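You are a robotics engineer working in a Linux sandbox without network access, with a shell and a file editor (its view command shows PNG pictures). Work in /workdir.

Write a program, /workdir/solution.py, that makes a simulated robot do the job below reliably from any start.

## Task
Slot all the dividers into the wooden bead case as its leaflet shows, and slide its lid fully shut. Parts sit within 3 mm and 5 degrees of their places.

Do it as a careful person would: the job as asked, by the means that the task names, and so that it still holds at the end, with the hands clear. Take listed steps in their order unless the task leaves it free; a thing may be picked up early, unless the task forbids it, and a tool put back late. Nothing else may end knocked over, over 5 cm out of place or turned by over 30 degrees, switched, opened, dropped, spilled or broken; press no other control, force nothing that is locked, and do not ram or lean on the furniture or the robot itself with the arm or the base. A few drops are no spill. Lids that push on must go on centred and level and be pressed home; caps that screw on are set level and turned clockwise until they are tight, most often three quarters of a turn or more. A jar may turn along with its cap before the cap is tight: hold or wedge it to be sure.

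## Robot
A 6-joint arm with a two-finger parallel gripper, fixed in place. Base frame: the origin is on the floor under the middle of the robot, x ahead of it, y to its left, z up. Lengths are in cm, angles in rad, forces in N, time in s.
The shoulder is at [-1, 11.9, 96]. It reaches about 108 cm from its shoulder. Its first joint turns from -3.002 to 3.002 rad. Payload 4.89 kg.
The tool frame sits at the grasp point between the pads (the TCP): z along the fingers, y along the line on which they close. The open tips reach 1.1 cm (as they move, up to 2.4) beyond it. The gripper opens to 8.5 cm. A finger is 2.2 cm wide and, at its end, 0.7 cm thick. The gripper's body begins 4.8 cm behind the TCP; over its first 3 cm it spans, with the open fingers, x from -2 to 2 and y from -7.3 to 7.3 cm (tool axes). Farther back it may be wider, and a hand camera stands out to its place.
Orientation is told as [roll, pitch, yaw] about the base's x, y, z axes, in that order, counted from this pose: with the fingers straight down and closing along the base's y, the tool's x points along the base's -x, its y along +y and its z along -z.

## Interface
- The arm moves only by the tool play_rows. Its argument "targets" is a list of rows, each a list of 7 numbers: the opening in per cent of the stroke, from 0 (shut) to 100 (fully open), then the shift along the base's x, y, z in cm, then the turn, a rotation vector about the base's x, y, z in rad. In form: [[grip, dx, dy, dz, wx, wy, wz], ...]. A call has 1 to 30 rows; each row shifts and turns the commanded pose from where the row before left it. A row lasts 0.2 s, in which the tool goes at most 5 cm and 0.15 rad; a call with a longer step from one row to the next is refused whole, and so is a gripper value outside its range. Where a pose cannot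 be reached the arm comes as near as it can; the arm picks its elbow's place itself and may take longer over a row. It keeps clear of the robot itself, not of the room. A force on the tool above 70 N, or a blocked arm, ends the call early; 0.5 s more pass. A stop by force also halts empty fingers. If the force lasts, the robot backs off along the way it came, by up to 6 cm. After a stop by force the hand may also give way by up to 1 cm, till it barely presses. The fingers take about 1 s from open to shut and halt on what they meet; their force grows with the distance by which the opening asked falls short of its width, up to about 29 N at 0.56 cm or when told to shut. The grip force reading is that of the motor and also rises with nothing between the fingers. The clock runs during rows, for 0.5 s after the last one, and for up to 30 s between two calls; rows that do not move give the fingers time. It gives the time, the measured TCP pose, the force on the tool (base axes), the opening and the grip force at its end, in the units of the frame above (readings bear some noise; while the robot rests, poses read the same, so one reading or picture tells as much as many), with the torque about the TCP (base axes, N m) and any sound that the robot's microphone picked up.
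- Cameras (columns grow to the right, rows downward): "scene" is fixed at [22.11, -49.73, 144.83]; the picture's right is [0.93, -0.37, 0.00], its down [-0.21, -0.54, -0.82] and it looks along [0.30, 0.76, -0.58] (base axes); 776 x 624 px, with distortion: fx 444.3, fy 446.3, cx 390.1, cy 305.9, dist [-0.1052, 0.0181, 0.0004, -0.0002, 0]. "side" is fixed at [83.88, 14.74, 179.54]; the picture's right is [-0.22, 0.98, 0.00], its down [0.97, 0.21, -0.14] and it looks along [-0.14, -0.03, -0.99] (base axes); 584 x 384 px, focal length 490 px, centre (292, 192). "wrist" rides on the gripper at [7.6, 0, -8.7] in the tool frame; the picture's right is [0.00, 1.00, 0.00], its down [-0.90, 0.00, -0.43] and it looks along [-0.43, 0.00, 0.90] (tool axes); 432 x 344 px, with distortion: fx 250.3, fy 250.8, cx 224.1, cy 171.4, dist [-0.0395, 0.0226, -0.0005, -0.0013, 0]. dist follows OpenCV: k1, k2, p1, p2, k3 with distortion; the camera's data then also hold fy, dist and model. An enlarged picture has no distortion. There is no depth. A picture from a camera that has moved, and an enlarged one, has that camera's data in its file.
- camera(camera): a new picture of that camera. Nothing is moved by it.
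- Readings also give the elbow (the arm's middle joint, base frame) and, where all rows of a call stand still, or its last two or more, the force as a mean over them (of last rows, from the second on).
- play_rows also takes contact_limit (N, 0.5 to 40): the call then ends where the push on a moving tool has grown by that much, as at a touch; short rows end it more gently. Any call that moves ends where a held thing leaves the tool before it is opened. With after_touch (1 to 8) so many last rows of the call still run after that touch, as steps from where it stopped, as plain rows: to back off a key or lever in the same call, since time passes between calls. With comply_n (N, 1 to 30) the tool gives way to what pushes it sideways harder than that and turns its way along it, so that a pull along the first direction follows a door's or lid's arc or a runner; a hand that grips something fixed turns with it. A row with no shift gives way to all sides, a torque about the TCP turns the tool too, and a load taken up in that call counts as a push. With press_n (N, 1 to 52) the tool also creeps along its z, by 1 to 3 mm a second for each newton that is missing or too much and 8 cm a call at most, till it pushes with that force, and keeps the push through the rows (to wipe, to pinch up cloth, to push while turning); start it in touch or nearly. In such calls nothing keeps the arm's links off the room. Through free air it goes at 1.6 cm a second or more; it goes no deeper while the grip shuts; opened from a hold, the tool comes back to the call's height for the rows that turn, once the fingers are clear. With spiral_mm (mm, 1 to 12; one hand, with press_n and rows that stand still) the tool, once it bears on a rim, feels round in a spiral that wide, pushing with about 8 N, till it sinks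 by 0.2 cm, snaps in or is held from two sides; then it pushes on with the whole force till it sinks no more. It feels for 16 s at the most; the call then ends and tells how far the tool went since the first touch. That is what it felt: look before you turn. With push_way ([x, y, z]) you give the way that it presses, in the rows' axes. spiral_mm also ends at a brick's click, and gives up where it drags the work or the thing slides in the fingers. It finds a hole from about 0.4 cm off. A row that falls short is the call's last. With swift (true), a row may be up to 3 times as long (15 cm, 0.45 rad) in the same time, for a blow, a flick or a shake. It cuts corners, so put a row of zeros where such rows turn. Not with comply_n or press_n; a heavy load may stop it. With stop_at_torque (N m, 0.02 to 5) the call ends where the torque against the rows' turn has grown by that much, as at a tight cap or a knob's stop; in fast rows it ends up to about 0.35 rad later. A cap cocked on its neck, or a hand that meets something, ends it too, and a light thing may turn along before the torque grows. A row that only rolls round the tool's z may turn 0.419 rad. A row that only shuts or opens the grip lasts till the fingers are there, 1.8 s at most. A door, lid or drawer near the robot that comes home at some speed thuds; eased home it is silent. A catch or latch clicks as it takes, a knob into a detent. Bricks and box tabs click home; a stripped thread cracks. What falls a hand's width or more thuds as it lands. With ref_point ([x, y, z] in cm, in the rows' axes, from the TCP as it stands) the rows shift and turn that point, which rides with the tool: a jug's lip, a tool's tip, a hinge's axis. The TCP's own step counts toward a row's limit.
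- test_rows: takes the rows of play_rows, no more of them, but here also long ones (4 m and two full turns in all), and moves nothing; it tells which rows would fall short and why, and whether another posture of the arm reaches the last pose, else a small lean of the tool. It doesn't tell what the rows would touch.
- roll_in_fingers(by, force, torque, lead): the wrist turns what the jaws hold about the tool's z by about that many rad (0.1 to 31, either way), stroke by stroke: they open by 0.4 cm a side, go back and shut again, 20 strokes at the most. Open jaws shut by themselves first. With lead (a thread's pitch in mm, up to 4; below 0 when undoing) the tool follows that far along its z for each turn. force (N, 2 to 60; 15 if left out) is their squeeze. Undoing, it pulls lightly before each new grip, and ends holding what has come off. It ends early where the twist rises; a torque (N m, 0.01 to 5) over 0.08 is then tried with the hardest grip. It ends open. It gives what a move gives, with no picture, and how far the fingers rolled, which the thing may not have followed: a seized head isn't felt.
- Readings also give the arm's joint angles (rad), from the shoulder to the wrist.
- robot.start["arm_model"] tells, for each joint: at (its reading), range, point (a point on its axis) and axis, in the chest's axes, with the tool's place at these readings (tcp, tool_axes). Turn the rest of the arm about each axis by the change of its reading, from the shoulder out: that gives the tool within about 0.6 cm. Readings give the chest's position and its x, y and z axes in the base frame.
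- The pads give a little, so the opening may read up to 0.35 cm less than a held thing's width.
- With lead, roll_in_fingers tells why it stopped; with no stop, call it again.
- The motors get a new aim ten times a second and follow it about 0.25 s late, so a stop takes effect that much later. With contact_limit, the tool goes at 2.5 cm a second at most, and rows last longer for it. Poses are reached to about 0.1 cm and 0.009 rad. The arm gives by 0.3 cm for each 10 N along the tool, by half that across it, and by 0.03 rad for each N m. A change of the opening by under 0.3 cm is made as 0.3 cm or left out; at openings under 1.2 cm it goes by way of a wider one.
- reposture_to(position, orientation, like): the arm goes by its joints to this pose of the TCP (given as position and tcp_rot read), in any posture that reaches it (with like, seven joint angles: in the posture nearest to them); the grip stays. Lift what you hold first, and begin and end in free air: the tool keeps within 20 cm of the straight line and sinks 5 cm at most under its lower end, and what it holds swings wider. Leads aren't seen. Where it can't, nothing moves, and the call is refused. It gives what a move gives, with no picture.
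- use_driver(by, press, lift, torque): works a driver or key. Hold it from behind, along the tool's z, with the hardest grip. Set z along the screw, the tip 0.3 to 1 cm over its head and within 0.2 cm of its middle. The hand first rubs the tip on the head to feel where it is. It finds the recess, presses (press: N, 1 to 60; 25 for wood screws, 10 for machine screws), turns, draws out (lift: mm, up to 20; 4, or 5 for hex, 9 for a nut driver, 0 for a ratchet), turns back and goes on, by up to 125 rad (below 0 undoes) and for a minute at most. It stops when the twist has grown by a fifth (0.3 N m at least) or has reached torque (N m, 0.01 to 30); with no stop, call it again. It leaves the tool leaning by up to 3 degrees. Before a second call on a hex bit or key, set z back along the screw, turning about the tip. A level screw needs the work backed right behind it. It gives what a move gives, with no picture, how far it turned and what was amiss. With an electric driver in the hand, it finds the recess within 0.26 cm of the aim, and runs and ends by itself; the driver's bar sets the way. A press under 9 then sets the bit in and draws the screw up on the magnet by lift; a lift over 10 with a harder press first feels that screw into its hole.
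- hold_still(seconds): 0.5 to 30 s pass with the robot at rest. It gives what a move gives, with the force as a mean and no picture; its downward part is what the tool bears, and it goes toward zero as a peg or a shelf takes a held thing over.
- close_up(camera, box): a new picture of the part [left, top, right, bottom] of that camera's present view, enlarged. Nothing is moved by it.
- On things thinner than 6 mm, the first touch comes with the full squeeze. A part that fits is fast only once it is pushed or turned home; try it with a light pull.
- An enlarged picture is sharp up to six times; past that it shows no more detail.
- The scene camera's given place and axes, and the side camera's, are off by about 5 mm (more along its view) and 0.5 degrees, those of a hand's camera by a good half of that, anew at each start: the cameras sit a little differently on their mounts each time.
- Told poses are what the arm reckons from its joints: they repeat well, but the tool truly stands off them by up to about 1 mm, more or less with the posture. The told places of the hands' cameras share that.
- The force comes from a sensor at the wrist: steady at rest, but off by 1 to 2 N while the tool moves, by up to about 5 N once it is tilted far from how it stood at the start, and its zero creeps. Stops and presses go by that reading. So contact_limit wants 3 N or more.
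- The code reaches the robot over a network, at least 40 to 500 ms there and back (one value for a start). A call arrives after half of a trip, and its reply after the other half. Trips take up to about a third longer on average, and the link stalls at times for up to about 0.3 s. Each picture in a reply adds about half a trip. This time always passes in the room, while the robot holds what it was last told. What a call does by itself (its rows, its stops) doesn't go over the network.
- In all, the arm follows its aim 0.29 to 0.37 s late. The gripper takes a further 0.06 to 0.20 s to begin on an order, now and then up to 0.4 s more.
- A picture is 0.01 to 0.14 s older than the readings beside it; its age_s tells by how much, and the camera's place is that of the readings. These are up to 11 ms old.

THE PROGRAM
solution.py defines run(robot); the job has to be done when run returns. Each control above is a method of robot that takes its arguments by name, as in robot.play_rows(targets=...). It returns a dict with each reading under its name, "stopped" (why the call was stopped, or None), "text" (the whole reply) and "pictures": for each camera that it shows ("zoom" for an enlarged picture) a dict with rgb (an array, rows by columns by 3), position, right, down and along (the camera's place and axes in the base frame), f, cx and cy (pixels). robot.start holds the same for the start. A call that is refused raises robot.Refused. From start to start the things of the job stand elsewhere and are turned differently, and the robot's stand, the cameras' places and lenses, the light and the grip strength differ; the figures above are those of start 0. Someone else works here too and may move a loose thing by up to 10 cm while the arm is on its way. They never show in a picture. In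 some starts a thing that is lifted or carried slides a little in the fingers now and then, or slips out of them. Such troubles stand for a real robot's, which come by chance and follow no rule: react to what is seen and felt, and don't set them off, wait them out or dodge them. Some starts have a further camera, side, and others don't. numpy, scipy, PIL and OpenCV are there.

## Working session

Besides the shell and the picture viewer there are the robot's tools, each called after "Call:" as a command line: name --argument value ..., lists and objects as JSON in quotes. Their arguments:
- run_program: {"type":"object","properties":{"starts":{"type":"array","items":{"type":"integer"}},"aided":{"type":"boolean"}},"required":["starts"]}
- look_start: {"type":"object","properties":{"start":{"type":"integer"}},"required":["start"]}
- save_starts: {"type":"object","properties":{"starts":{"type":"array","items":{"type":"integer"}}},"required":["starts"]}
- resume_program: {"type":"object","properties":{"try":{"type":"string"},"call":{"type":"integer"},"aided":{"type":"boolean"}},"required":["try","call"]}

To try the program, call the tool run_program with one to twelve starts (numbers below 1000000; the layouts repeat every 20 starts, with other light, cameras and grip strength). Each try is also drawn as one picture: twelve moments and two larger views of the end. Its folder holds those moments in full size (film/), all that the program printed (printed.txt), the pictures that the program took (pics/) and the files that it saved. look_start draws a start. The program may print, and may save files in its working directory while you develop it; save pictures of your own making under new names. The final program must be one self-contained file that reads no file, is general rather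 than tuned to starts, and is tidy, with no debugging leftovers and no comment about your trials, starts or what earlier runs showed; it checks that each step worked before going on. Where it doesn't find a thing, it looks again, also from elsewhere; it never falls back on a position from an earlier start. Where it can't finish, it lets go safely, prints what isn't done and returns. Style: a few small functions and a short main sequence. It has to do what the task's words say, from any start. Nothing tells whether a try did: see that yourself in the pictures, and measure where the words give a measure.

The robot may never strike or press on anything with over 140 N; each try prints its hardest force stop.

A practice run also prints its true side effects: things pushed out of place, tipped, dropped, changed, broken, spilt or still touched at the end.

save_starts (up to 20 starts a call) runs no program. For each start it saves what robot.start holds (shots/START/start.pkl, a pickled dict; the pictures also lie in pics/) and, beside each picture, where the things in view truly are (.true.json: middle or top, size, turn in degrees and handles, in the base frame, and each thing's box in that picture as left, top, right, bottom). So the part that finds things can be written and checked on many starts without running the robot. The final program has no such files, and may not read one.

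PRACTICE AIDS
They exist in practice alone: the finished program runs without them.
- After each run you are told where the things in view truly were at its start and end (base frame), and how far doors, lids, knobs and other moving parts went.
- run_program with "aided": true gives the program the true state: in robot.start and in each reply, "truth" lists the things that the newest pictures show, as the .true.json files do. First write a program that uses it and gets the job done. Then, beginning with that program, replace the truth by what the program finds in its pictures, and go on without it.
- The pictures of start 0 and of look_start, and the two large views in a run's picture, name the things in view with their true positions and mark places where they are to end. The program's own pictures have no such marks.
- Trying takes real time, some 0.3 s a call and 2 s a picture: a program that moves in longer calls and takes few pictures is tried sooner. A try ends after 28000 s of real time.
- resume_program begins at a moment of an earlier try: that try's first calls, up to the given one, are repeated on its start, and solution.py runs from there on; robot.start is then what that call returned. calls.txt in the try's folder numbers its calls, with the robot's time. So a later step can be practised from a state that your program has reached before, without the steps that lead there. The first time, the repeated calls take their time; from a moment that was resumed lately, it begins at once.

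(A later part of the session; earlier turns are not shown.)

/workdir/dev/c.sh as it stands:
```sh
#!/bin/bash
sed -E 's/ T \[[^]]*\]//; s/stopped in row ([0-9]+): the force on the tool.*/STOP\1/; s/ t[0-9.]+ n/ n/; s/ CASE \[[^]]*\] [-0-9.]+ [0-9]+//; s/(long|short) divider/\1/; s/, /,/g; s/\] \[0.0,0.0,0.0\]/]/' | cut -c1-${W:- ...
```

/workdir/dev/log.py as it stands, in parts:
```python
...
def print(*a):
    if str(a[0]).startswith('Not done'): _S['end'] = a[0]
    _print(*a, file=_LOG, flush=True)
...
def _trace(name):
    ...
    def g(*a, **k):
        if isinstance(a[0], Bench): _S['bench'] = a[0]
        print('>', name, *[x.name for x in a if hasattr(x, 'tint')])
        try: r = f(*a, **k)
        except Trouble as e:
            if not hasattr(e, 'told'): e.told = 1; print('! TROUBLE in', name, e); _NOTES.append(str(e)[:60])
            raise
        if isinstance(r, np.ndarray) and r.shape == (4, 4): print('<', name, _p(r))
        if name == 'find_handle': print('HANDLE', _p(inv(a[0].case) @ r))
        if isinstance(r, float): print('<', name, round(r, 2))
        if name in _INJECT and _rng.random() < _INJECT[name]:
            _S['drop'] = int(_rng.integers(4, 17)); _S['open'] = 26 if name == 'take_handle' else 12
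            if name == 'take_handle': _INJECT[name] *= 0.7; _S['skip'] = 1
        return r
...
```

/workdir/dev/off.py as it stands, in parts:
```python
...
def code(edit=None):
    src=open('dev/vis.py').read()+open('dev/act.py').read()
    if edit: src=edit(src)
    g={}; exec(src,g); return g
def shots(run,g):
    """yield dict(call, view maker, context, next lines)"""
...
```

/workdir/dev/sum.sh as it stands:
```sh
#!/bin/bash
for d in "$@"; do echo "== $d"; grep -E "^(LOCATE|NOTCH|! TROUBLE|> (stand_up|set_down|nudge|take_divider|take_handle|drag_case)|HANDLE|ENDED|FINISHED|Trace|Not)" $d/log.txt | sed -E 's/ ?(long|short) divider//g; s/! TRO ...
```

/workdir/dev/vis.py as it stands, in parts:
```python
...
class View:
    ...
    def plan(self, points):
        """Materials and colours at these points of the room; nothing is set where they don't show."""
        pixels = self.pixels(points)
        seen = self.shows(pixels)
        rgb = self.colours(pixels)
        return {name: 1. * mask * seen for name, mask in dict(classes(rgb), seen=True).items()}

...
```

Call:
run_program --starts '[108,111,114,115,116,117]' --aided true

```text
start 108: the program ran to its end; ended at 668 s after 377 calls; force stops 0; side effects: none; picture: runs/020_start108/film.png
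truly, at the start (base frame, cm): wooden bead case middle [60.2, -4.8, 76.1], turned -11.0 degrees; long divider middle [60.8, 18.5, 76.0], turned -102.0 degrees; long divider middle [69.6, 16.6, 76.0], turned -102.0 degrees; short divider middle [55.0, 19.8, 76.0], turned -102.0 degrees; short divider middle [57.9, 19.2, 76.0], turned -102.0 degrees; short divider middle [63.7, 17.9, 76.0], turned -102.0 degrees; short divider middle [66.7, 17.3, 76.0], turned -102.0 degrees; short divider middle [72.5, 16.0, 76.0], turned -102.0 degrees; sliding lid middle [56.8, -31.5, 74.9], turned 83.0 degrees; case leaflet middle [83.1, 2.3, 88.9], turned -88.0 degrees; sample stand middle [72.1, -40.5, 82.3], turned -70.0 degrees; divider rack middle [63.7, 17.9, 74.8], turned -102.0 degrees; gold spacer bead middle [60.3, -51.0, 75.4], turned -90.0 degrees; purple round bead middle [65.5, -51.0, 75.7], turned -90.0 degrees; pink melon bead middle [55.1, -51.0, 75.8], turned -90.0 degrees
truly, at the end (base frame, cm): wooden bead case middle [60.4, -4.4, 76.1], turned -12.0 degrees; long divider middle [60.8, -2.6, 75.8], turned 168.0 degrees; long divider middle [60.0, -6.3, 75.8], turned 168.0 degrees; short divider middle [54.7, -3.3, 75.8], turned -102.0 degrees; short divider middle [66.1, -5.6, 75.8], turned -101.0 degrees; short divider middle [57.5, -3.9, 75.8], turned -101.0 degrees; short divider middle [63.2, -5.0, 75.8], turned -101.0 degrees; short divider middle [60.4, -4.4, 75.8], turned -102.0 degrees; sliding lid middle [60.3, -4.7, 78.2], turned -12.0 degrees; case leaflet middle [83.1, 2.3, 88.9], turned -88.0 degrees; divider rack middle [63.5, 18.0, 74.8], turned -103.0 degrees; sample stand middle [72.1, -40.5, 82.3], turned -70.0 degrees
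FINISHED
2 troubles

start 111: the program ran to its end; ended at 831 s after 439 calls; force stops 0; side effects: none; picture: runs/020_start111/film.png
truly, at the start (base frame, cm): wooden bead case middle [79.7, 13.4, 76.1], turned -83.0 degrees; long divider middle [73.6, 39.7, 76.0], turned -93.0 degrees; long divider middle [82.6, 39.2, 76.0], turned -93.0 degrees; short divider middle [67.6, 40.1, 76.0], turned -93.0 degrees; short divider middle [70.6, 39.9, 76.0], turned -93.0 degrees; short divider middle [76.6, 39.6, 76.0], turned -93.0 degrees; short divider middle [79.6, 39.4, 76.0], turned -93.0 degrees; short divider middle [85.6, 39.0, 76.0], turned -93.0 degrees; sliding lid middle [68.6, -14.0, 74.9], turned 116.0 degrees
truly, at the end (base frame, cm): wooden bead case middle [72.5, 23.7, 76.1], turned -31.0 degrees; long divider middle [73.5, 25.4, 75.8], turned 149.0 degrees; long divider middle [71.5, 22.1, 75.8], turned 149.0 degrees; short divider middle [67.5, 26.7, 75.8], turned -121.0 degrees; short divider middle [77.5, 20.7, 75.8], turned -121.0 degrees; short divider middle [70.0, 25.3, 75.8], turned -121.0 degrees; short divider middle [75.0, 22.2, 75.8], turned -121.0 degrees; short divider middle [72.5, 23.7, 75.8], turned -121.0 degrees; sliding lid middle [72.4, 23.5, 78.2], turned -31.0 degrees; case leaflet middle [97.9, 17.3, 88.9], turned -92.0 degrees; divider rack middle [76.2, 39.6, 74.8], turned -93.0 degrees
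FINISHED
6 troubles

start 114: the program ran to its end; ended at 769 s after 428 calls; force stops 0; side effects: none; picture: runs/020_start114/film.png
truly, at the start (base frame, cm): wooden bead case middle [61.6, 11.1, 76.1], turned 0.0 degrees; long divider middle [58.0, 30.8, 76.0], turned -95.0 degrees; long divider middle [66.9, 30.0, 76.0], turned -95.0 degrees; short divider middle [52.0, 31.3, 76.0], turned -95.0 degrees; short divider middle [55.0, 31.1, 76.0], turned -95.0 degrees; short divider middle [61.0, 30.5, 76.0], turned -95.0 degrees; short divider middle [64.0, 30.3, 76.0], turned -95.0 degrees; short divider middle [69.9, 29.8, 76.0], turned -95.0 degrees; sliding lid middle [64.5, -11.7, 74.9], turned -34.0 degrees; pink melon bead middle [60.1, -41.0, 75.8], turned -90.0 degrees
truly, at the end (base frame, cm): wooden bead case middle [61.5, 11.7, 76.1], turned -2.0 degrees; long divider middle [61.6, 13.6, 75.8], turned 178.0 degrees; long divider middle [61.5, 9.8, 75.8], turned 178.0 degrees; short divider middle [55.7, 11.9, 75.8], turned -92.0 degrees; short divider middle [67.3, 11.5, 75.8], turned -91.0 degrees; short divider middle [58.7, 11.7, 75.8], turned -92.0 degrees; short divider middle [64.4, 11.6, 75.8], turned -92.0 degrees; short divider middle [61.5, 11.7, 75.8], turned -92.0 degrees; sliding lid middle [61.5, 11.4, 78.2], turned -2.0 degrees; case leaflet middle [84.8, 10.9, 88.9], turned -93.0 degrees; divider rack middle [60.9, 30.6, 74.8], turned -95.0 degrees; sample stand middle [77.1, -30.5, 82.3], turned -70.0 degrees
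FINISHED
7 troubles

start 115: the program ran to its end; ended at 688 s after 365 calls; force stops 0; side effects: none; picture: runs/020_start115/film.png
truly, at the start (base frame, cm): wooden bead case middle [61.7, 9.2, 76.1], turned -158.0 degrees; long divider middle [71.5, 34.2, 76.0], turned -91.0 degrees; long divider middle [80.5, 34.1, 76.0], turned -91.0 degrees; short divider middle [65.5, 34.3, 76.0], turned -91.0 degrees; short divider middle [68.5, 34.3, 76.0], turned -91.0 degrees; short divider middle [74.5, 34.2, 76.0], turned -91.0 degrees; short divider middle [77.5, 34.1, 76.0], turned -91.0 degrees; short divider middle [83.5, 34.0, 76.0], turned -91.0 degrees; sliding lid middle [62.8, -12.1, 74.9], turned 12.0 degrees; case leaflet middle [83.0, 1.0, 88.9], turned -83.0 degrees
truly, at the end (base frame, cm): wooden bead case middle [61.9, 8.8, 76.1], turned -158.0 degrees; long divider middle [62.6, 7.1, 75.8], turned 22.0 degrees; long divider middle [61.1, 10.6, 75.8], turned 22.0 degrees; short divider middle [67.3, 11.0, 75.8], turned -68.0 degrees; short divider middle [56.4, 6.7, 75.8], turned -68.0 degrees; short divider middle [64.5, 9.9, 75.8], turned -68.0 degrees; short divider middle [59.1, 7.8, 75.8], turned -68.0 degrees; short divider middle [61.8, 8.8, 75.8], turned -68.0 degrees; sliding lid middle [61.8, 9.1, 78.2], turned -158.0 degrees; case leaflet middle [84.6, 1.4, 88.9], turned -88.0 degrees; divider rack middle [74.5, 34.2, 74.8], turned -91.0 degrees
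FINISHED
2 troubles

start 116: the program ran to its end; ended at 735 s after 336 calls; force stops 0; side effects: none; picture: runs/020_start116/film.png
truly, at the start (base frame, cm): wooden bead case middle [66.7, 8.6, 76.1], turned -3.0 degrees; long divider middle [59.6, 28.9, 76.0], turned -101.0 degrees; long divider middle [68.5, 27.1, 76.0], turned -101.0 degrees; short divider middle [53.7, 30.1, 76.0], turned -101.0 degrees; short divider middle [56.7, 29.5, 76.0], turned -101.0 degrees; short divider middle [62.6, 28.3, 76.0], turned -101.0 degrees; short divider middle [65.5, 27.7, 76.0], turned -101.0 degrees; short divider middle [71.4, 26.5, 76.0], turned -101.0 degrees; sliding lid middle [60.0, -15.3, 74.9], turned 111.0 degrees; divider rack middle [62.6, 28.3, 74.8], turned -101.0 degrees; case leaflet middle [88.3, 9.2, 88.9], turned -88.0 degrees
truly, at the end (base frame, cm): wooden bead case middle [66.6, 9.1, 76.1], turned -3.0 degrees; long divider middle [66.7, 11.0, 75.8], turned 177.0 degrees; long divider middle [66.5, 7.2, 75.8], turned 177.0 degrees; short divider middle [60.8, 9.4, 75.8], turned -93.0 degrees; short divider middle [72.5, 8.7, 75.8], turned -93.0 degrees; short divider middle [63.7, 9.3, 75.8], turned -93.0 degrees; short divider middle [69.6, 8.9, 75.8], turned -93.0 degrees; short divider middle [66.6, 9.1, 75.8], turned -93.0 degrees; sliding lid middle [66.6, 8.8, 78.2], turned -3.0 degrees; case leaflet middle [88.3, 9.2, 88.9], turned -88.0 degrees; divider rack middle [62.9, 28.2, 74.8], turned -101.0 degrees; sample stand middle [77.1, -30.5, 82.3], turned -70.0 degrees
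FINISHED
1 troubles

start 117: the program ran to its end; ended at 1174 s after 608 calls; force stops 0; side effects: bc lid on the floor; picture: runs/020_start117/film.png
truly, at the start (base frame, cm): wooden bead case middle [60.9, 1.3, 76.1], turned -69.0 degrees; long divider middle [54.1, 31.3, 76.0], turned -61.0 degrees; long divider middle [62.0, 35.7, 76.0], turned -61.0 degrees; short divider middle [48.9, 28.4, 76.0], turned -61.0 degrees; short divider middle [51.5, 29.8, 76.0], turned -61.0 degrees; short divider middle [56.7, 32.8, 76.0], turned -61.0 degrees; short divider middle [59.4, 34.2, 76.0], turned -61.0 degrees; short divider middle [64.6, 37.2, 76.0], turned -61.0 degrees; sliding lid middle [54.7, -25.2, 74.9], turned 73.0 degrees; divider rack middle [56.7, 32.8, 74.8], turned -61.0 degrees
truly, at the end (base frame, cm): wooden bead case middle [52.2, 2.4, 76.1], turned -55.0 degrees; long divider middle [53.7, 3.5, 75.8], turned -55.0 degrees; long divider middle [50.6, 1.4, 75.8], turned -55.0 degrees; short divider middle [48.9, 7.2, 75.8], turned 35.0 degrees; short divider middle [55.5, -2.3, 75.8], turned 35.0 degrees; short divider middle [50.5, 4.8, 75.8], turned 34.0 degrees; short divider middle [53.8, 0.0, 75.8], turned 35.0 degrees; short divider middle [52.2, 2.4, 75.8], turned 35.0 degrees; sliding lid middle [31.2, 0.7, 0.4], turned 100.0 degrees; case leaflet middle [83.2, 17.3, 88.9], turned -92.0 degrees; sample stand middle [72.1, -30.5, 82.3], turned -70.0 degrees; divider rack middle [56.9, 32.9, 74.8], turned -60.0 degrees; gold spacer bead middle [60.3, -41.0, 75.4], turned -90.0 degrees; purple round bead middle [65.5, -41.0, 75.7], turned -90.0 degrees; pink melon bead middle [55.1, -41.0, 75.8], turned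 -90.0 degrees; pin board middle [62.9, -41.0, 74.7], turned -90.0 degrees
Not done: 0 dividers aren't in, and the lid isn't shut (the case has moved).
10 troubles
```

```bash
cd /workdir; for s in 111 114 117; do echo "== $s"; grep -E "TROUBLE|^HANDLE|drag_case" runs/020_start$s/log.txt | sed -E 's/: the held thing.*//; s/! TROUBLE in/!/; s/, /,/g' | cut -c1-70 | head -22 | tr '\n' '|'; echo; done; grep -n -B12 -m1 "the case has moved" runs/020_start117/log.txt | dev/c.sh | tail -8
```

```text
== 111
HANDLE [24.58,-10.67,0.3] [-160.4,0.0,0.0]|HANDLE [24.63,-10.71,0.3] [-160.2,0.0,0.0]|! enter_lid INJECTED in row 8|HANDLE [19.41,-14.09,0.3] [-158.9,0.0,0.0]|! enter_lid INJECTED in row 8|HANDLE [10.19,-12.79,0.3] [-156.6,0.0,0.0]|! enter_lid INJECTED in row 8|HANDLE [1.44,-12.75,0.3] [-164.1,0.0,0.0]|HANDLE [-0.06,-11.07,3.39] [179.3,1.1,-2.2]|! enter_lid INJECTED in row 6|HANDLE [-0.01,-10.77,3.46] [-179.9,0.8,-1.0]|! enter_lid INJECTED in row 12|! find_case the case is not in sight|HANDLE [-0.04,-11.57,3.46] [-0.7,-1.0,2.4]|HANDLE [-0.01,-4.28,3.53] [-0.0,-0.1,-0.3]|
== 114
! take_divider the short divider has moved|! take_divider the short divider has moved|! take_divider the short divider has moved|! slot_in the case has moved|HANDLE [0.82,-26.15,0.3] [-33.9,0.0,0.0]|HANDLE [0.83,-26.13,0.3] [-34.0,0.0,0.0]|! enter_lid INJECTED in row 11|HANDLE [0.33,-6.57,3.83] [-36.9,-1.4,5.1]|! enter_lid INJECTED in row 5|HANDLE [-0.05,-4.55,3.82] [-38.1,-1.4,7.0]|! enter_lid stopped in row 5|HANDLE [-0.86,-13.16,1.02] [1.0,-0.2,15.2]|HANDLE [0.14,-10.93,3.44] [0.5,-1.1,3.1]|HANDLE [0.03,-4.26,3.51] [0.1,-0.7,0.1]|
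== 117
! slot_in the long divider stopped 2.8 cm above the floor|! slot_in stopped in row 5|HANDLE [27.16,-2.49,0.3] [159.2,0.0,0.0]|HANDLE [27.28,-2.55,0.3] [158.9,0.0,0.0]|! enter_lid INJECTED in row 16|! find_handle the lid is not in sight|HANDLE [9.93,-2.48,4.42] [90.5,5.5,4.0]|! take_handle the fingers missed the lid|HANDLE [-9.5,-4.34,1.68] [91.4,-2.1,7.3]|! enter_lid INJECTED in row 6|HANDLE [-9.6,2.68,2.83] [-88.0,13.1,4.2]|! enter_lid INJECTED in row 12|! find_handle the lid is not in sight|! find_handle the lid is not in sight|HANDLE [9.33,4.17,2.69] [-88.2,2.5,2.0]|! enter_lid the case has moved|
961-    fit case [52.39,2.41,74.02] [-57.2,0.0,0.0] d [0.0,0.0,0.0] share 0.00 n [0,0,0] err 1.000
962-> set_down
963-  602 n23 [60.78,-3.2,83.01] [-0.005,0.004,0.609] F [-0.5,-1.8,-1.1] gap 0.88 
964-  603 n27 [60.77,-3.22,81.94] [-0.006,0.001,0.606] F [0.3,-0.3,-1.8] gap 0.84 STOP6
965-  604 n1 [60.79,-3.23,81.99] [-0.004,0.003,0.606] F [-0.1,-0.6,-1.9] gap 0.84 
966-  605 n1 [60.79,-3.23,81.99] [-0.004,0.001,0.606] F [0.2,-0.6,-0.7] gap 2.0 
967-  606 n5 [60.81,-3.13,85.96] [-0.004,0.003,0.606] F [0.1,-0.9,0.2] gap 2.0 
968:! TROUBLE in enter_lid the case has moved
```

View /workdir/runs/020_start117/film.png

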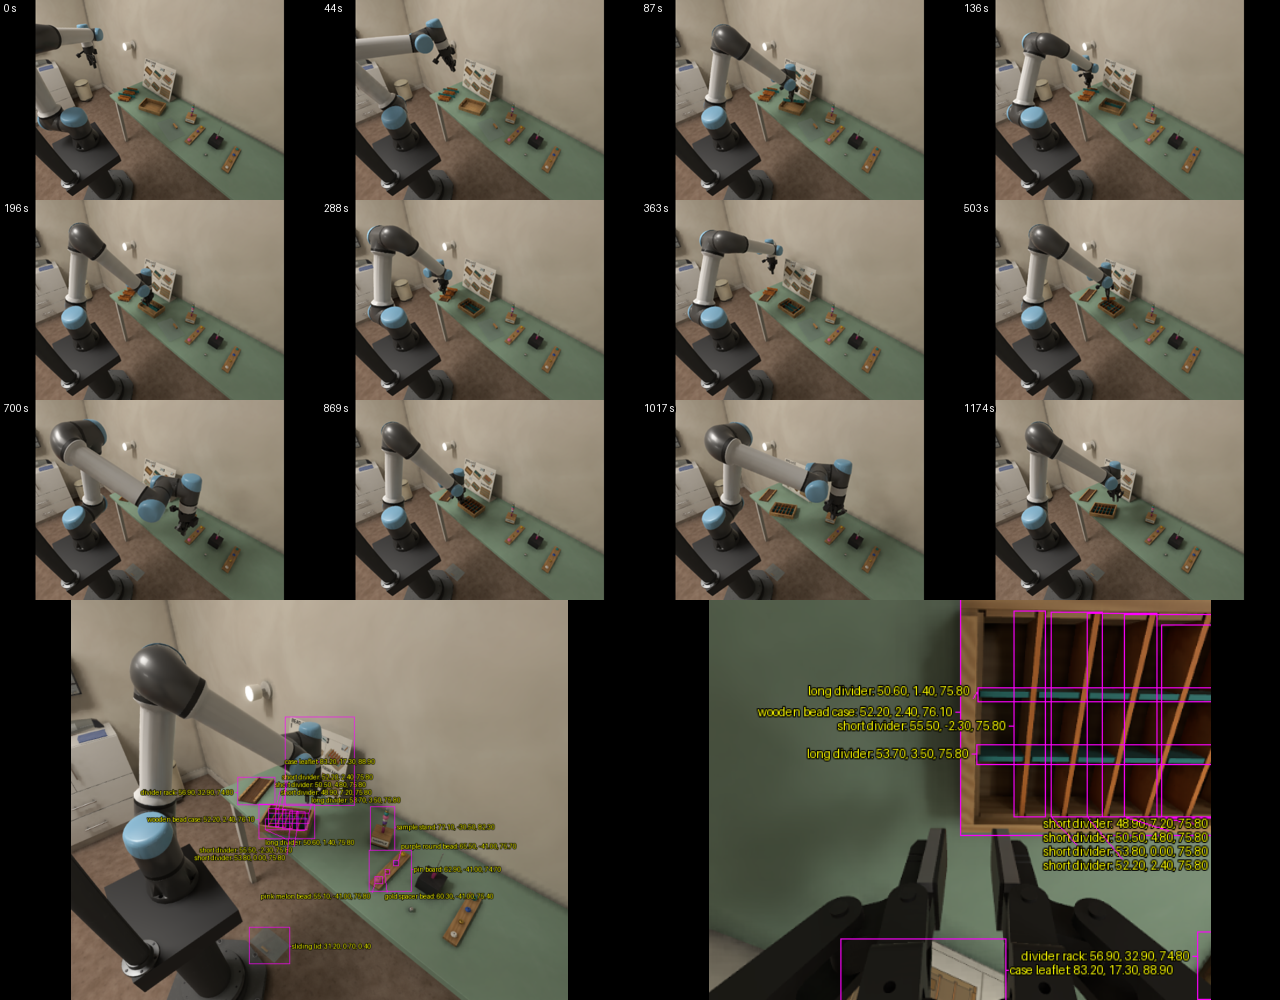

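```bash
cd /workdir; grep -hE "fit lid.*mount" runs/020_start117/log.txt | grep -oE "share [0-9.]+" | tr '\n' ' '; echo; grep -hE "fit lid.*mount" runs/0{18,19,20}_start1{0*,1[0-6]}/log.txt | grep -oE "share [0-9.]+" | sort | uniq -c | head -6 | tr '\n' ' '; echo;  grep -B6 -m1 "short divider has moved" runs/020_start114/log.txt | dev/c.sh | cut -c1-130;  grep -B2 -m1 "the case has moved" runs/020_start114/log.txt | dev/c.sh; ls runs/020_start115/pics | grep -c true
python3 - <<'EOF'
import re,numpy as np
for run in ('020_start115','019_start109'):
    out=[]
    ctx=''
    for l in open(f'runs/{run}/log.txt'):
        if l.startswith('> '): ctx=l[2:].strip()
        r=re.match(r'  (\d+) t[0-9.]+ n\d+ (\[[^]]*\]) (\[[^]]*\]) F (\[[^]]*\])',l)
        if r:
            p,a=eval(r[2]),eval(r[3])
            cam=p[0]-7.6*np.cos(a[2])
            if -20<p[1]<27: out.append((round(max(cam+2,p[0]+7.3*abs(np.sin(a[2])))-0.3*(p[2]-74),1),r[1],ctx,p,a[2],r[4]))
    print(run); [print(o) for o in sorted(out)[-3:]]
EOF
```

```text
share 0.97 share 0.96 share 0.98 share 0.96 share 0.29 share 0.26 share 0.44 share 0.22 share 0.17 share 0.23 share 0.24 share 0.73 share 0.41 share 0.42 share 0.26 share 0.20 share 0.13 share 0.52 share 0.75 share 0.32 share 0.18 share 0.20 share 0.48 share 0.44 share 0.18 share 0.49 share 0.23 share 0.13 share 0.52 
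      2 share 0.79       1 share 0.81       4 share 0.82       1 share 0.83       4 share 0.84       1 share 0.85 
  101 camera 
    search [(0.92,[63.6,30.3],84),(0.91,[69.2,29.6],82),(0.87,[60.6,30.3],84)]
    search [(0.0,[28.4,6.8],0),(0.0,[28.4,6.9],0),(0.0,[28.4,7.0],0)]
  102 n7 [52.33,30.41,81.83] [0.002,0.0,1.464] F [0.0,0.0,0.1] gap 1.27 
  103 camera  HELD short [0.85,0.41,-5.83] yaw -95.0 tilt 0
    fit short [51.98,30.78,74.63] [84.8,0.0,0.0] d [-0.0,0.37,0.0] [0.8,0.0,0.0] share 0.58 n [38,0,0] err 0.468
! TROUBLE in take_divider the short has moved
    fit short [61.64,11.07,79.21] [89.6,0.2,0.3] d [-0.03,0.01,0.0] [0.1,0.0,-0.0] share 1.00 n [25,6,11] err 0.087
    fit case [61.68,11.14,74.03] [-0.5,0.0,0.0] d [0.04,-0.0,0.0] [-0.1,0.0,0.0] share 0.67 n [9,89,26] err 0.543
! TROUBLE in slot_in the case has moved
0
020_start115
(np.float64(72.5), '132', 'press_home short divider', [67.43, 11.39, 79.54], -1.183, '[0.9, 0.2, 1.6]')
(np.float64(72.8), '127', 'true_up short divider', [66.98, 11.74, 77.32], -1.191, '[0.4, 0.3, 1.4]')
(np.float64(72.8), '128', 'true_up short divider', [66.98, 11.74, 77.33], -1.191, '[0.0, 0.4, 1.0]')
019_start109
(np.float64(87.0), '217', 'sight_rack short divider', [81.35, 19.24, 79.6], -1.592, '[1.2, 0.5, -1.6]')
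(np.float64(87.6), '215', 'sight_rack short divider', [81.37, 19.25, 77.59], -1.592, '[0.5, 0.7, 0.1]')
(np.float64(87.6), '216', 'sight_rack short divider', [81.38, 19.25, 77.58], -1.592, '[1.7, 0.8, -0.7]')grep: runs/018_start11[0-6]/log.txt: No such file or directory
```

```bash
cd /workdir; python3 - <<'EOF'
import sys; sys.path.insert(0,'dev')
from off import *
import cv2
g=code(); prev=None
for s in shots('runs/020_start115',g):
    v=s['view']()
    pts=np.stack(np.broadcast_arrays(np.arange(70,86,0.1)[:,None],np.array([16.,18.]),74.),-1)
    p=v.plan(pts)
    if p['seen'].min()>0 and p['table'][:30].mean()>0.9:
        x=70+0.1*np.argmax(p['table'].mean(1)<0.5)
        print(s['call'],s['ctx'].split()[0][:9],round(x,1),end=' | ')
EOF
```

```text
29 find_rack 75.8 | 
```

```bash
cd /workdir; ls; ls dev; wc -l dev/vis.py dev/act.py; cat dev/build.sh
```

```text
__pycache__
dev
pics
runs
shots
solution.py
start0
act.py
act_v1.py
act_v2.py
act_v3.py
base.py
build.sh
c.sh
col.py
edlib.py
inj.py
inj_lid.py
log.py
meas.py
meas2.py
mont.py
off.py
pic.py
sum.sh
t1.py
t2.py
t3.py
t4.py
t5.py
t6.py
t7.py
t8.py
top.py
vis.py
vis_v2.py
vis_v3.py
x1.py
x2.py
x3.py
x6.npy
  266 dev/vis.py
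  831 dev/act.py
 1097 total
#!/bin/bash
cd /workdir; if [ "$1" = clean ]; then cat dev/vis.py dev/act.py > solution.py; else cat dev/vis.py dev/act.py dev/log.py $1 > solution.py; fi; python3 -m py_compile solution.py
```

```bash
cd /workdir; cat dev/vis.py
```

```text
from collections import namedtuple
from contextlib import suppress
from itertools import product

import cv2
import numpy as np
from scipy.ndimage import gaussian_filter1d, map_coordinates
from scipy.spatial.transform import Rotation
from scipy.stats import qmc

inv = np.linalg.inv

# Sizes in cm. A thing's frame lies in the middle of its underside, x along its length.
LEDGE = 3.35
Shape = namedtuple('Shape', 'name size material tint notches')
CASE = Shape('case', (19.8, 13.2, 4.2), 'wood', (1, -1, 0), ())
LONG = Shape('long divider', (17.9, 0.3, 2.8), 'teal', (-1, 0.5, 0.5), (-5.8, -2.9, 0, 2.9, 5.8))
SHORT = Shape('short divider', (11.9, 0.3, 2.8), 'orange', (1, -0.5, -0.5), (-1.9, 1.9))
HANDLE = Shape('lid', (4.8, 1.3, 1.6), 'wood', (1, -0.5, -0.5), ())


def frame(x=0., y=0., z=0., yaw=0., pitch=0., roll=0.):
    pose = np.eye(4)
    pose[:3, :3] = Rotation.from_euler('xyz', [roll, pitch, yaw]).as_matrix()
    pose[:3, 3] = x, y, z
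    return pose


def carry(pose, points):
    return np.asarray(points, float) @ pose[:3, :3].T + pose[:3, 3]


def yaw_of(pose):
    return np.arctan2(pose[1, 0], pose[0, 0])


def wrap(angle, period=2 * np.pi):
    return (angle + period / 2) % period - period / 2


def table_colour(rgb):
    rgb = cv2.blur(rgb.astype(np.float32), (5, 5)).reshape(-1, 3) + 2
    rgb = rgb[(rgb[:, 1] > 50) & (rgb[:, 2] < rgb[:, 1])]
    green = rgb[:, 1] / (rgb[:, 0] + rgb[:, 2] / 2)
    return np.median(rgb[green > np.percentile(green, 82)], axis=0)


def classes(rgb):
    """Masks of the materials in colours that are scaled so that the table is grey."""
    red, blue = (np.log((rgb[..., i] + 2) / (rgb[..., 1] + 2)) for i in (0, 2))
    lit = rgb.max(axis=-1) > 25
    return {'table': lit & (abs(red - 0.02) < 0.11) & (abs(blue) < 0.13),
            'white': lit & (red > 0.13) & (red < 0.34) & (blue > 0.03),
            'wood': lit & (red > 0.27) & (red < 0.58) & (blue < -0.12) & (blue > -0.62),
            'haze': np.clip(blue, -0.02, 0.08) * 12 * (abs(red) < 0.13),
            'faint teal': np.clip((-red - 0.1) / 0.3, 0, 1),
            'faint orange': np.clip((red - 0.45) / 0.25, 0, 1) * (blue < -0.25),
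            'teal': (red < -0.3) * np.clip(rgb @ LONG.tint / 60, 0, 1),
            'orange': ((red > 0.54) & (blue < -0.3)) * np.clip(rgb @ SHORT.tint / 100, 0, 1)}


class View:
    """A picture of the hand's camera, with the pose of the hand that took it."""

    def __init__(self, picture, hand, white, mount):
        self.rgb = picture['rgb'] * (100 / white)
        self.hand, self.mount = hand, mount
        self.told = np.eye(4)
        self.told[:3] = np.transpose([picture[k] for k in ('right', 'down', 'along', 'position')])
        self.focal = np.array([picture['f'], picture.get('fy', picture['f'])])
        self.centre = np.array([picture['cx'], picture['cy']])
        self.dist = np.zeros(5) if picture.get('dist') is None else picture['dist']

    @property
    def camera(self):
        return self.told @ self.mount

    def pixels(self, points, camera=None):
        local = carry(inv(self.camera if camera is None else camera), points)
        x, y = (local[..., i] / np.maximum(local[..., 2], 0.1) for i in (0, 1))
        k1, k2, p1, p2, k3 = self.dist
        r = np.minimum(x * x + y * y, 2)
        gain = 1 + r * (k1 + r * (k2 + r * k3))
        bent = (x * gain + 2 * p1 * x * y + p2 * (r + 2 * x * x), y * gain + 2 * p2 * x * y + p1 * (r + 2 * y * y))
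        return np.stack(bent, axis=-1) * self.focal + self.centre

    def shows(self, pixels):
        """Which pixels lie in the picture and clear of the nearly shut fingers."""
        x, y = np.moveaxis((pixels - self.centre) / self.focal, -1, 0)
        fingers = (y > 0.05) & (abs(x + 0.03) < np.maximum(0.25, 1.75 * (y - 0.15)))
        return ((pixels >= 1) & (pixels <= np.array(self.rgb.shape[1::-1]) - 2)).all(axis=-1) & ~fingers

    def colours(self, pixels):
        where = [pixels[..., 1] - 0.5, pixels[..., 0] - 0.5]
        return np.stack([map_coordinates(self.rgb[..., i], where, order=1, mode='nearest') for i in range(3)], axis=-1)

    def plan(self, points):
        """Materials and colours at these points of the room; nothing is set where they don't show."""
        pixels = self.pixels(points)
        seen = self.shows(pixels)
        rgb = self.colours(pixels)
        return {name: 1. * mask * seen for name, mask in dict(classes(rgb), seen=True).items()}

    def evidence(self, shape, known):
        """A picture that is positive where the thing's colour shows and no known thing accounts for it,
        and negative where another colour shows."""
        covered = np.zeros(self.rgb.shape[:2], np.uint8)
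        box = np.array(list(product((-0.5, 0.5), (-0.5, 0.5), (0, 1)))) * np.add(shape.size, (0.4, 0.4, 0.1))
        for pose in known:
            cv2.fillConvexPoly(covered, cv2.convexHull(self.pixels(carry(pose, box)).clip(-9999, 9999).astype(np.int32)), 1)
        shown = self.shows(np.dstack(np.indices(covered.shape)[::-1]))
        return np.float32(np.where(classes(self.rgb)[shape.material] > 0.15, 1. - covered, -0.7) * shown)

    def sample(self, image, points):
        return cv2.remap(image, np.float32(self.pixels(points) - 0.5), None, cv2.INTER_LINEAR)


def grid(centre, z, half, cell):
    steps = np.arange(-round(half / cell), round(half / cell) + 1) * cell
    return np.stack(np.broadcast_arrays(centre[0] + steps[:, None], centre[1] + steps, z), axis=-1)


def search(points, layers, yaws, reach):
    """Best level poses for a pattern, as (score, pose). A layer is a map and the zone (of x, y) it is averaged on."""
    cell = points[1, 0, 0] - points[0, 0, 0]
    around = grid((0, 0), 0, reach, cell)
    best, turn = np.full(points.shape[:2], -np.inf), np.zeros(points.shape[:2])
    for yaw in yaws:
        local = carry(frame(yaw=-yaw), around)
        score = 0
        for image, zone in layers:
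            kernel = zone(local[..., 0], local[..., 1]).astype(np.float32)
            score = score + cv2.filter2D(image.astype(np.float32), -1, kernel / kernel.sum(), borderType=cv2.BORDER_CONSTANT)
        turn[score > best] = yaw
        best = np.maximum(best, score)
    peaks = np.argwhere(best >= cv2.dilate(best, np.ones((2 * round(2 / cell) + 1,) * 2)))
    peaks = sorted(map(tuple, peaks), key=lambda at: -best[at])[:12]
    return [(best[at], frame(*points[at], turn[at])) for at in peaks]


def block(half_x, half_y, hole=(0, 0), at=(0, 0)):
    """The zone of a rectangle, with or without a hole."""
    def zone(x, y):
        x, y = abs(x - at[0]), abs(y - at[1])
        return (x <= half_x) & (y <= half_y) & ~((x < hole[0]) & (y < hole[1]))
    return zone


def outline(shape, eye):
    """Points on the outline of a box as seen from eye, with directions along and out of it."""
    size = np.array(shape.size)
    ends = np.array([[-0.5, -0.5, 0], [0.5, 0.5, 1]]) * size
    facing = [eye < ends[0], eye > ends[1]]
    found = []
    for along, a, b in ((0, 1, 2), (1, 2, 0), (2, 0, 1)):
        count = int(np.clip(size[along] / 0.25, 6, 50))
        for i, j in ((0, 0), (0, 1), (1, 0), (1, 1)):
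            if facing[i][a] != facing[j][b]:
                edge = np.zeros((3, count, 3))
                margin = min(0.3, size[along] / 3)
                edge[0, :, along] = np.linspace(ends[0, along] + margin, ends[1, along] - margin, count)
                edge[0, :, a], edge[0, :, b] = ends[i, a], ends[j, b]
                edge[1, :, along], edge[2, :, a], edge[2, :, b] = 1, 2 * i - 1, 2 * j - 1
                found.append(edge)
    points, along, out = np.concatenate(found, axis=1)
    if shape is CASE:
        low = points[:, 1] < -5.6
        points[low, 2] = np.minimum(points[low, 2], LEDGE)
    return points, along, out


def find_edges(view, shape, pose, mount, reach):
    """For each point of the outline: the pixel where the thing's colour ends, and whether there is one."""
    camera = view.told @ mount
    points, along, out = outline(shape, carry(inv(pose), camera[:3, 3]))
    at, ahead, beside = (view.pixels(carry(pose, points + 0.05 * d), camera) for d in (0, along, out))
    normal = (ahead - at)[:, ::-1] * (1, -1)
    normal *= (np.sign(np.sum(normal * (beside - at), axis=1)) / (np.linalg.norm(normal, axis=1) + 1e-9))[:, None]
    span = max(3., reach * view.focal[0] / np.linalg.norm(camera[:3, 3] - pose[:3, 3]))
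    steps = np.arange(-span - 3, span + 3.1, 0.5)
    track = at[:, None] + steps[:, None] * normal[:, None]
    rgb = view.colours(track)
    fall = -gaussian_filter1d(rgb @ shape.tint, 1.6, axis=1, order=1) * view.shows(track)
    if shape is CASE:
        fall *= np.roll(classes(rgb)['table'], -6, axis=1)
    rows, peak = np.arange(len(at)), 6 + np.argmax((fall * (1 - 0.3 * abs(steps) / span))[:, 6:-6], axis=1)
    before, top, after = (fall[rows, peak + k] for k in (-1, 0, 1))
    shift = steps[peak] + 0.25 * np.clip((before - after) / np.minimum(before - 2 * top + after, -1e-6), -1, 1)
    shown = view.shows(at - 3 * normal) & view.shows(at + 3 * normal)
    return points[shown], along[shown], normal[shown], (at + shift[:, None] * normal)[shown], (top > 1.5)[shown]


Fit = namedtuple('Fit', 'pose mount share counts error')


def fit(views, shape, pose, slack, reaches, mount_slack=(0,) * 6):
    """Lay the thing's outline on its edges in the views. slack tells how far each of x, y, z, yaw, pitch and roll
    may be off; mount_slack tells the same for the camera on its mount."""
    slack = np.r_[slack, mount_slack]
    free = slack > 0

    def unpack(values):
        full = np.zeros(12)
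        full[free] = values * slack[free]
        return pose @ frame(*full[:6]), views[0].mount @ frame(*full[6:])

    def misses(values):
        placed, mount = unpack(values)
        return np.concatenate([np.sum((view.pixels(carry(placed, points), view.told @ mount) - edge) * normal, axis=1)
                               + 99 * ~sharp for view, (points, _, normal, edge, sharp) in zip(views, edges)])

    values = np.zeros(free.sum())
    for reach in reaches:
        edges = [find_edges(view, shape, *unpack(values), reach) for view in views]
        sharp = np.concatenate([e[4] for e in edges])
        miss = misses(values)
        slope = np.stack([(misses(values + 0.01 * step) - miss) / 0.01 for step in np.eye(len(values))], axis=1)
        change = np.zeros(len(values))
        for scale in np.geomspace(30 * reach, 0.3 + 2 * reach, 8):
            weighted = slope.T * sharp / (1 + ((miss + slope @ change) / scale) ** 2)
            change = -np.linalg.solve(weighted @ slope + np.eye(len(values)), weighted @ miss + values)
        values = values + change
    off = abs(misses(values))
    good = off < 1
    counts = np.concatenate([e[1] for e in edges])[good].sum(axis=0)
    return Fit(*unpack(values), good.sum() / max(len(good), 1), counts, np.mean(np.minimum(np.r_[off, 1], 1) ** 2))


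def locate(views, shape, known, rough, table):
    """The pose of the middle of a thing that lies anyhow: where it covers the most of its colour in all views."""
    size = np.array(shape.size)
    body = (qmc.Halton(3, scramble=False).random(100) - 0.5) * (size + 0.08)
    images = [view.evidence(shape, known) for view in views]
    random = np.random.default_rng(0)

    def cover(guesses):
        turns = Rotation.from_euler('xyz', guesses[:, :2:-1]).as_matrix()
        points = body @ turns.transpose(0, 2, 1) + guesses[:, None, :3]
        total = np.minimum(guesses[:, 2] - abs(turns[:, 2]) @ size / 2 - table + 0.1, 0) * 0.02
        for view, image in zip(views, images):
            ray = guesses[:, :3] - view.camera[:3, 3]
            area = abs(np.einsum('ni,nij->nj', ray, turns)) @ (size.prod() / size) / np.linalg.norm(ray, axis=1) ** 3
            total += area * view.sample(image, points).mean(axis=1)
        return total

    results = []
    for height, roll in product((1, 3.5), (0.3, np.pi / 2, -0.3)):
        mean = np.array([*rough[:2, 3], table + height, yaw_of(rough), 0, roll])
        spread = np.diag([1, 1, 1, 0.1, 0.15, 0.35]) ** 2
        for _ in range(16):
            guesses = random.multivariate_normal(mean, spread, 300)
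            best = guesses[np.argsort(-cover(guesses))[:30]]
            spread = 0.3 * spread + 0.7 * (best - mean).T @ (best - mean) / len(best)
            mean = best.mean(axis=0)
        results.append(mean)
    best = results[np.argmax(cover(np.array(results)))]
    return frame(*best[:5], wrap(best[5], np.pi))


def notch_contrast(views, shape, pose, heights):
    """How far the divider's colour fades at its notches, at these heights over the pose."""
    shift, notch, height, side = np.meshgrid(np.arange(-0.4, 0.41, 0.05), shape.notches, heights, (-0.5, 0, 0.5), indexing='ij')
    points = carry(pose, np.stack([shift + notch + side, 0 * shift, height], axis=-1))
    strength = np.maximum([view.colours(view.pixels(points)) @ shape.tint for view in views], 5)
    fade = 1 - strength[..., 1] / strength[..., ::2].min(axis=-1)
    return np.clip(fade, 0, 1).mean(axis=(0, 2, 3)).max()
```

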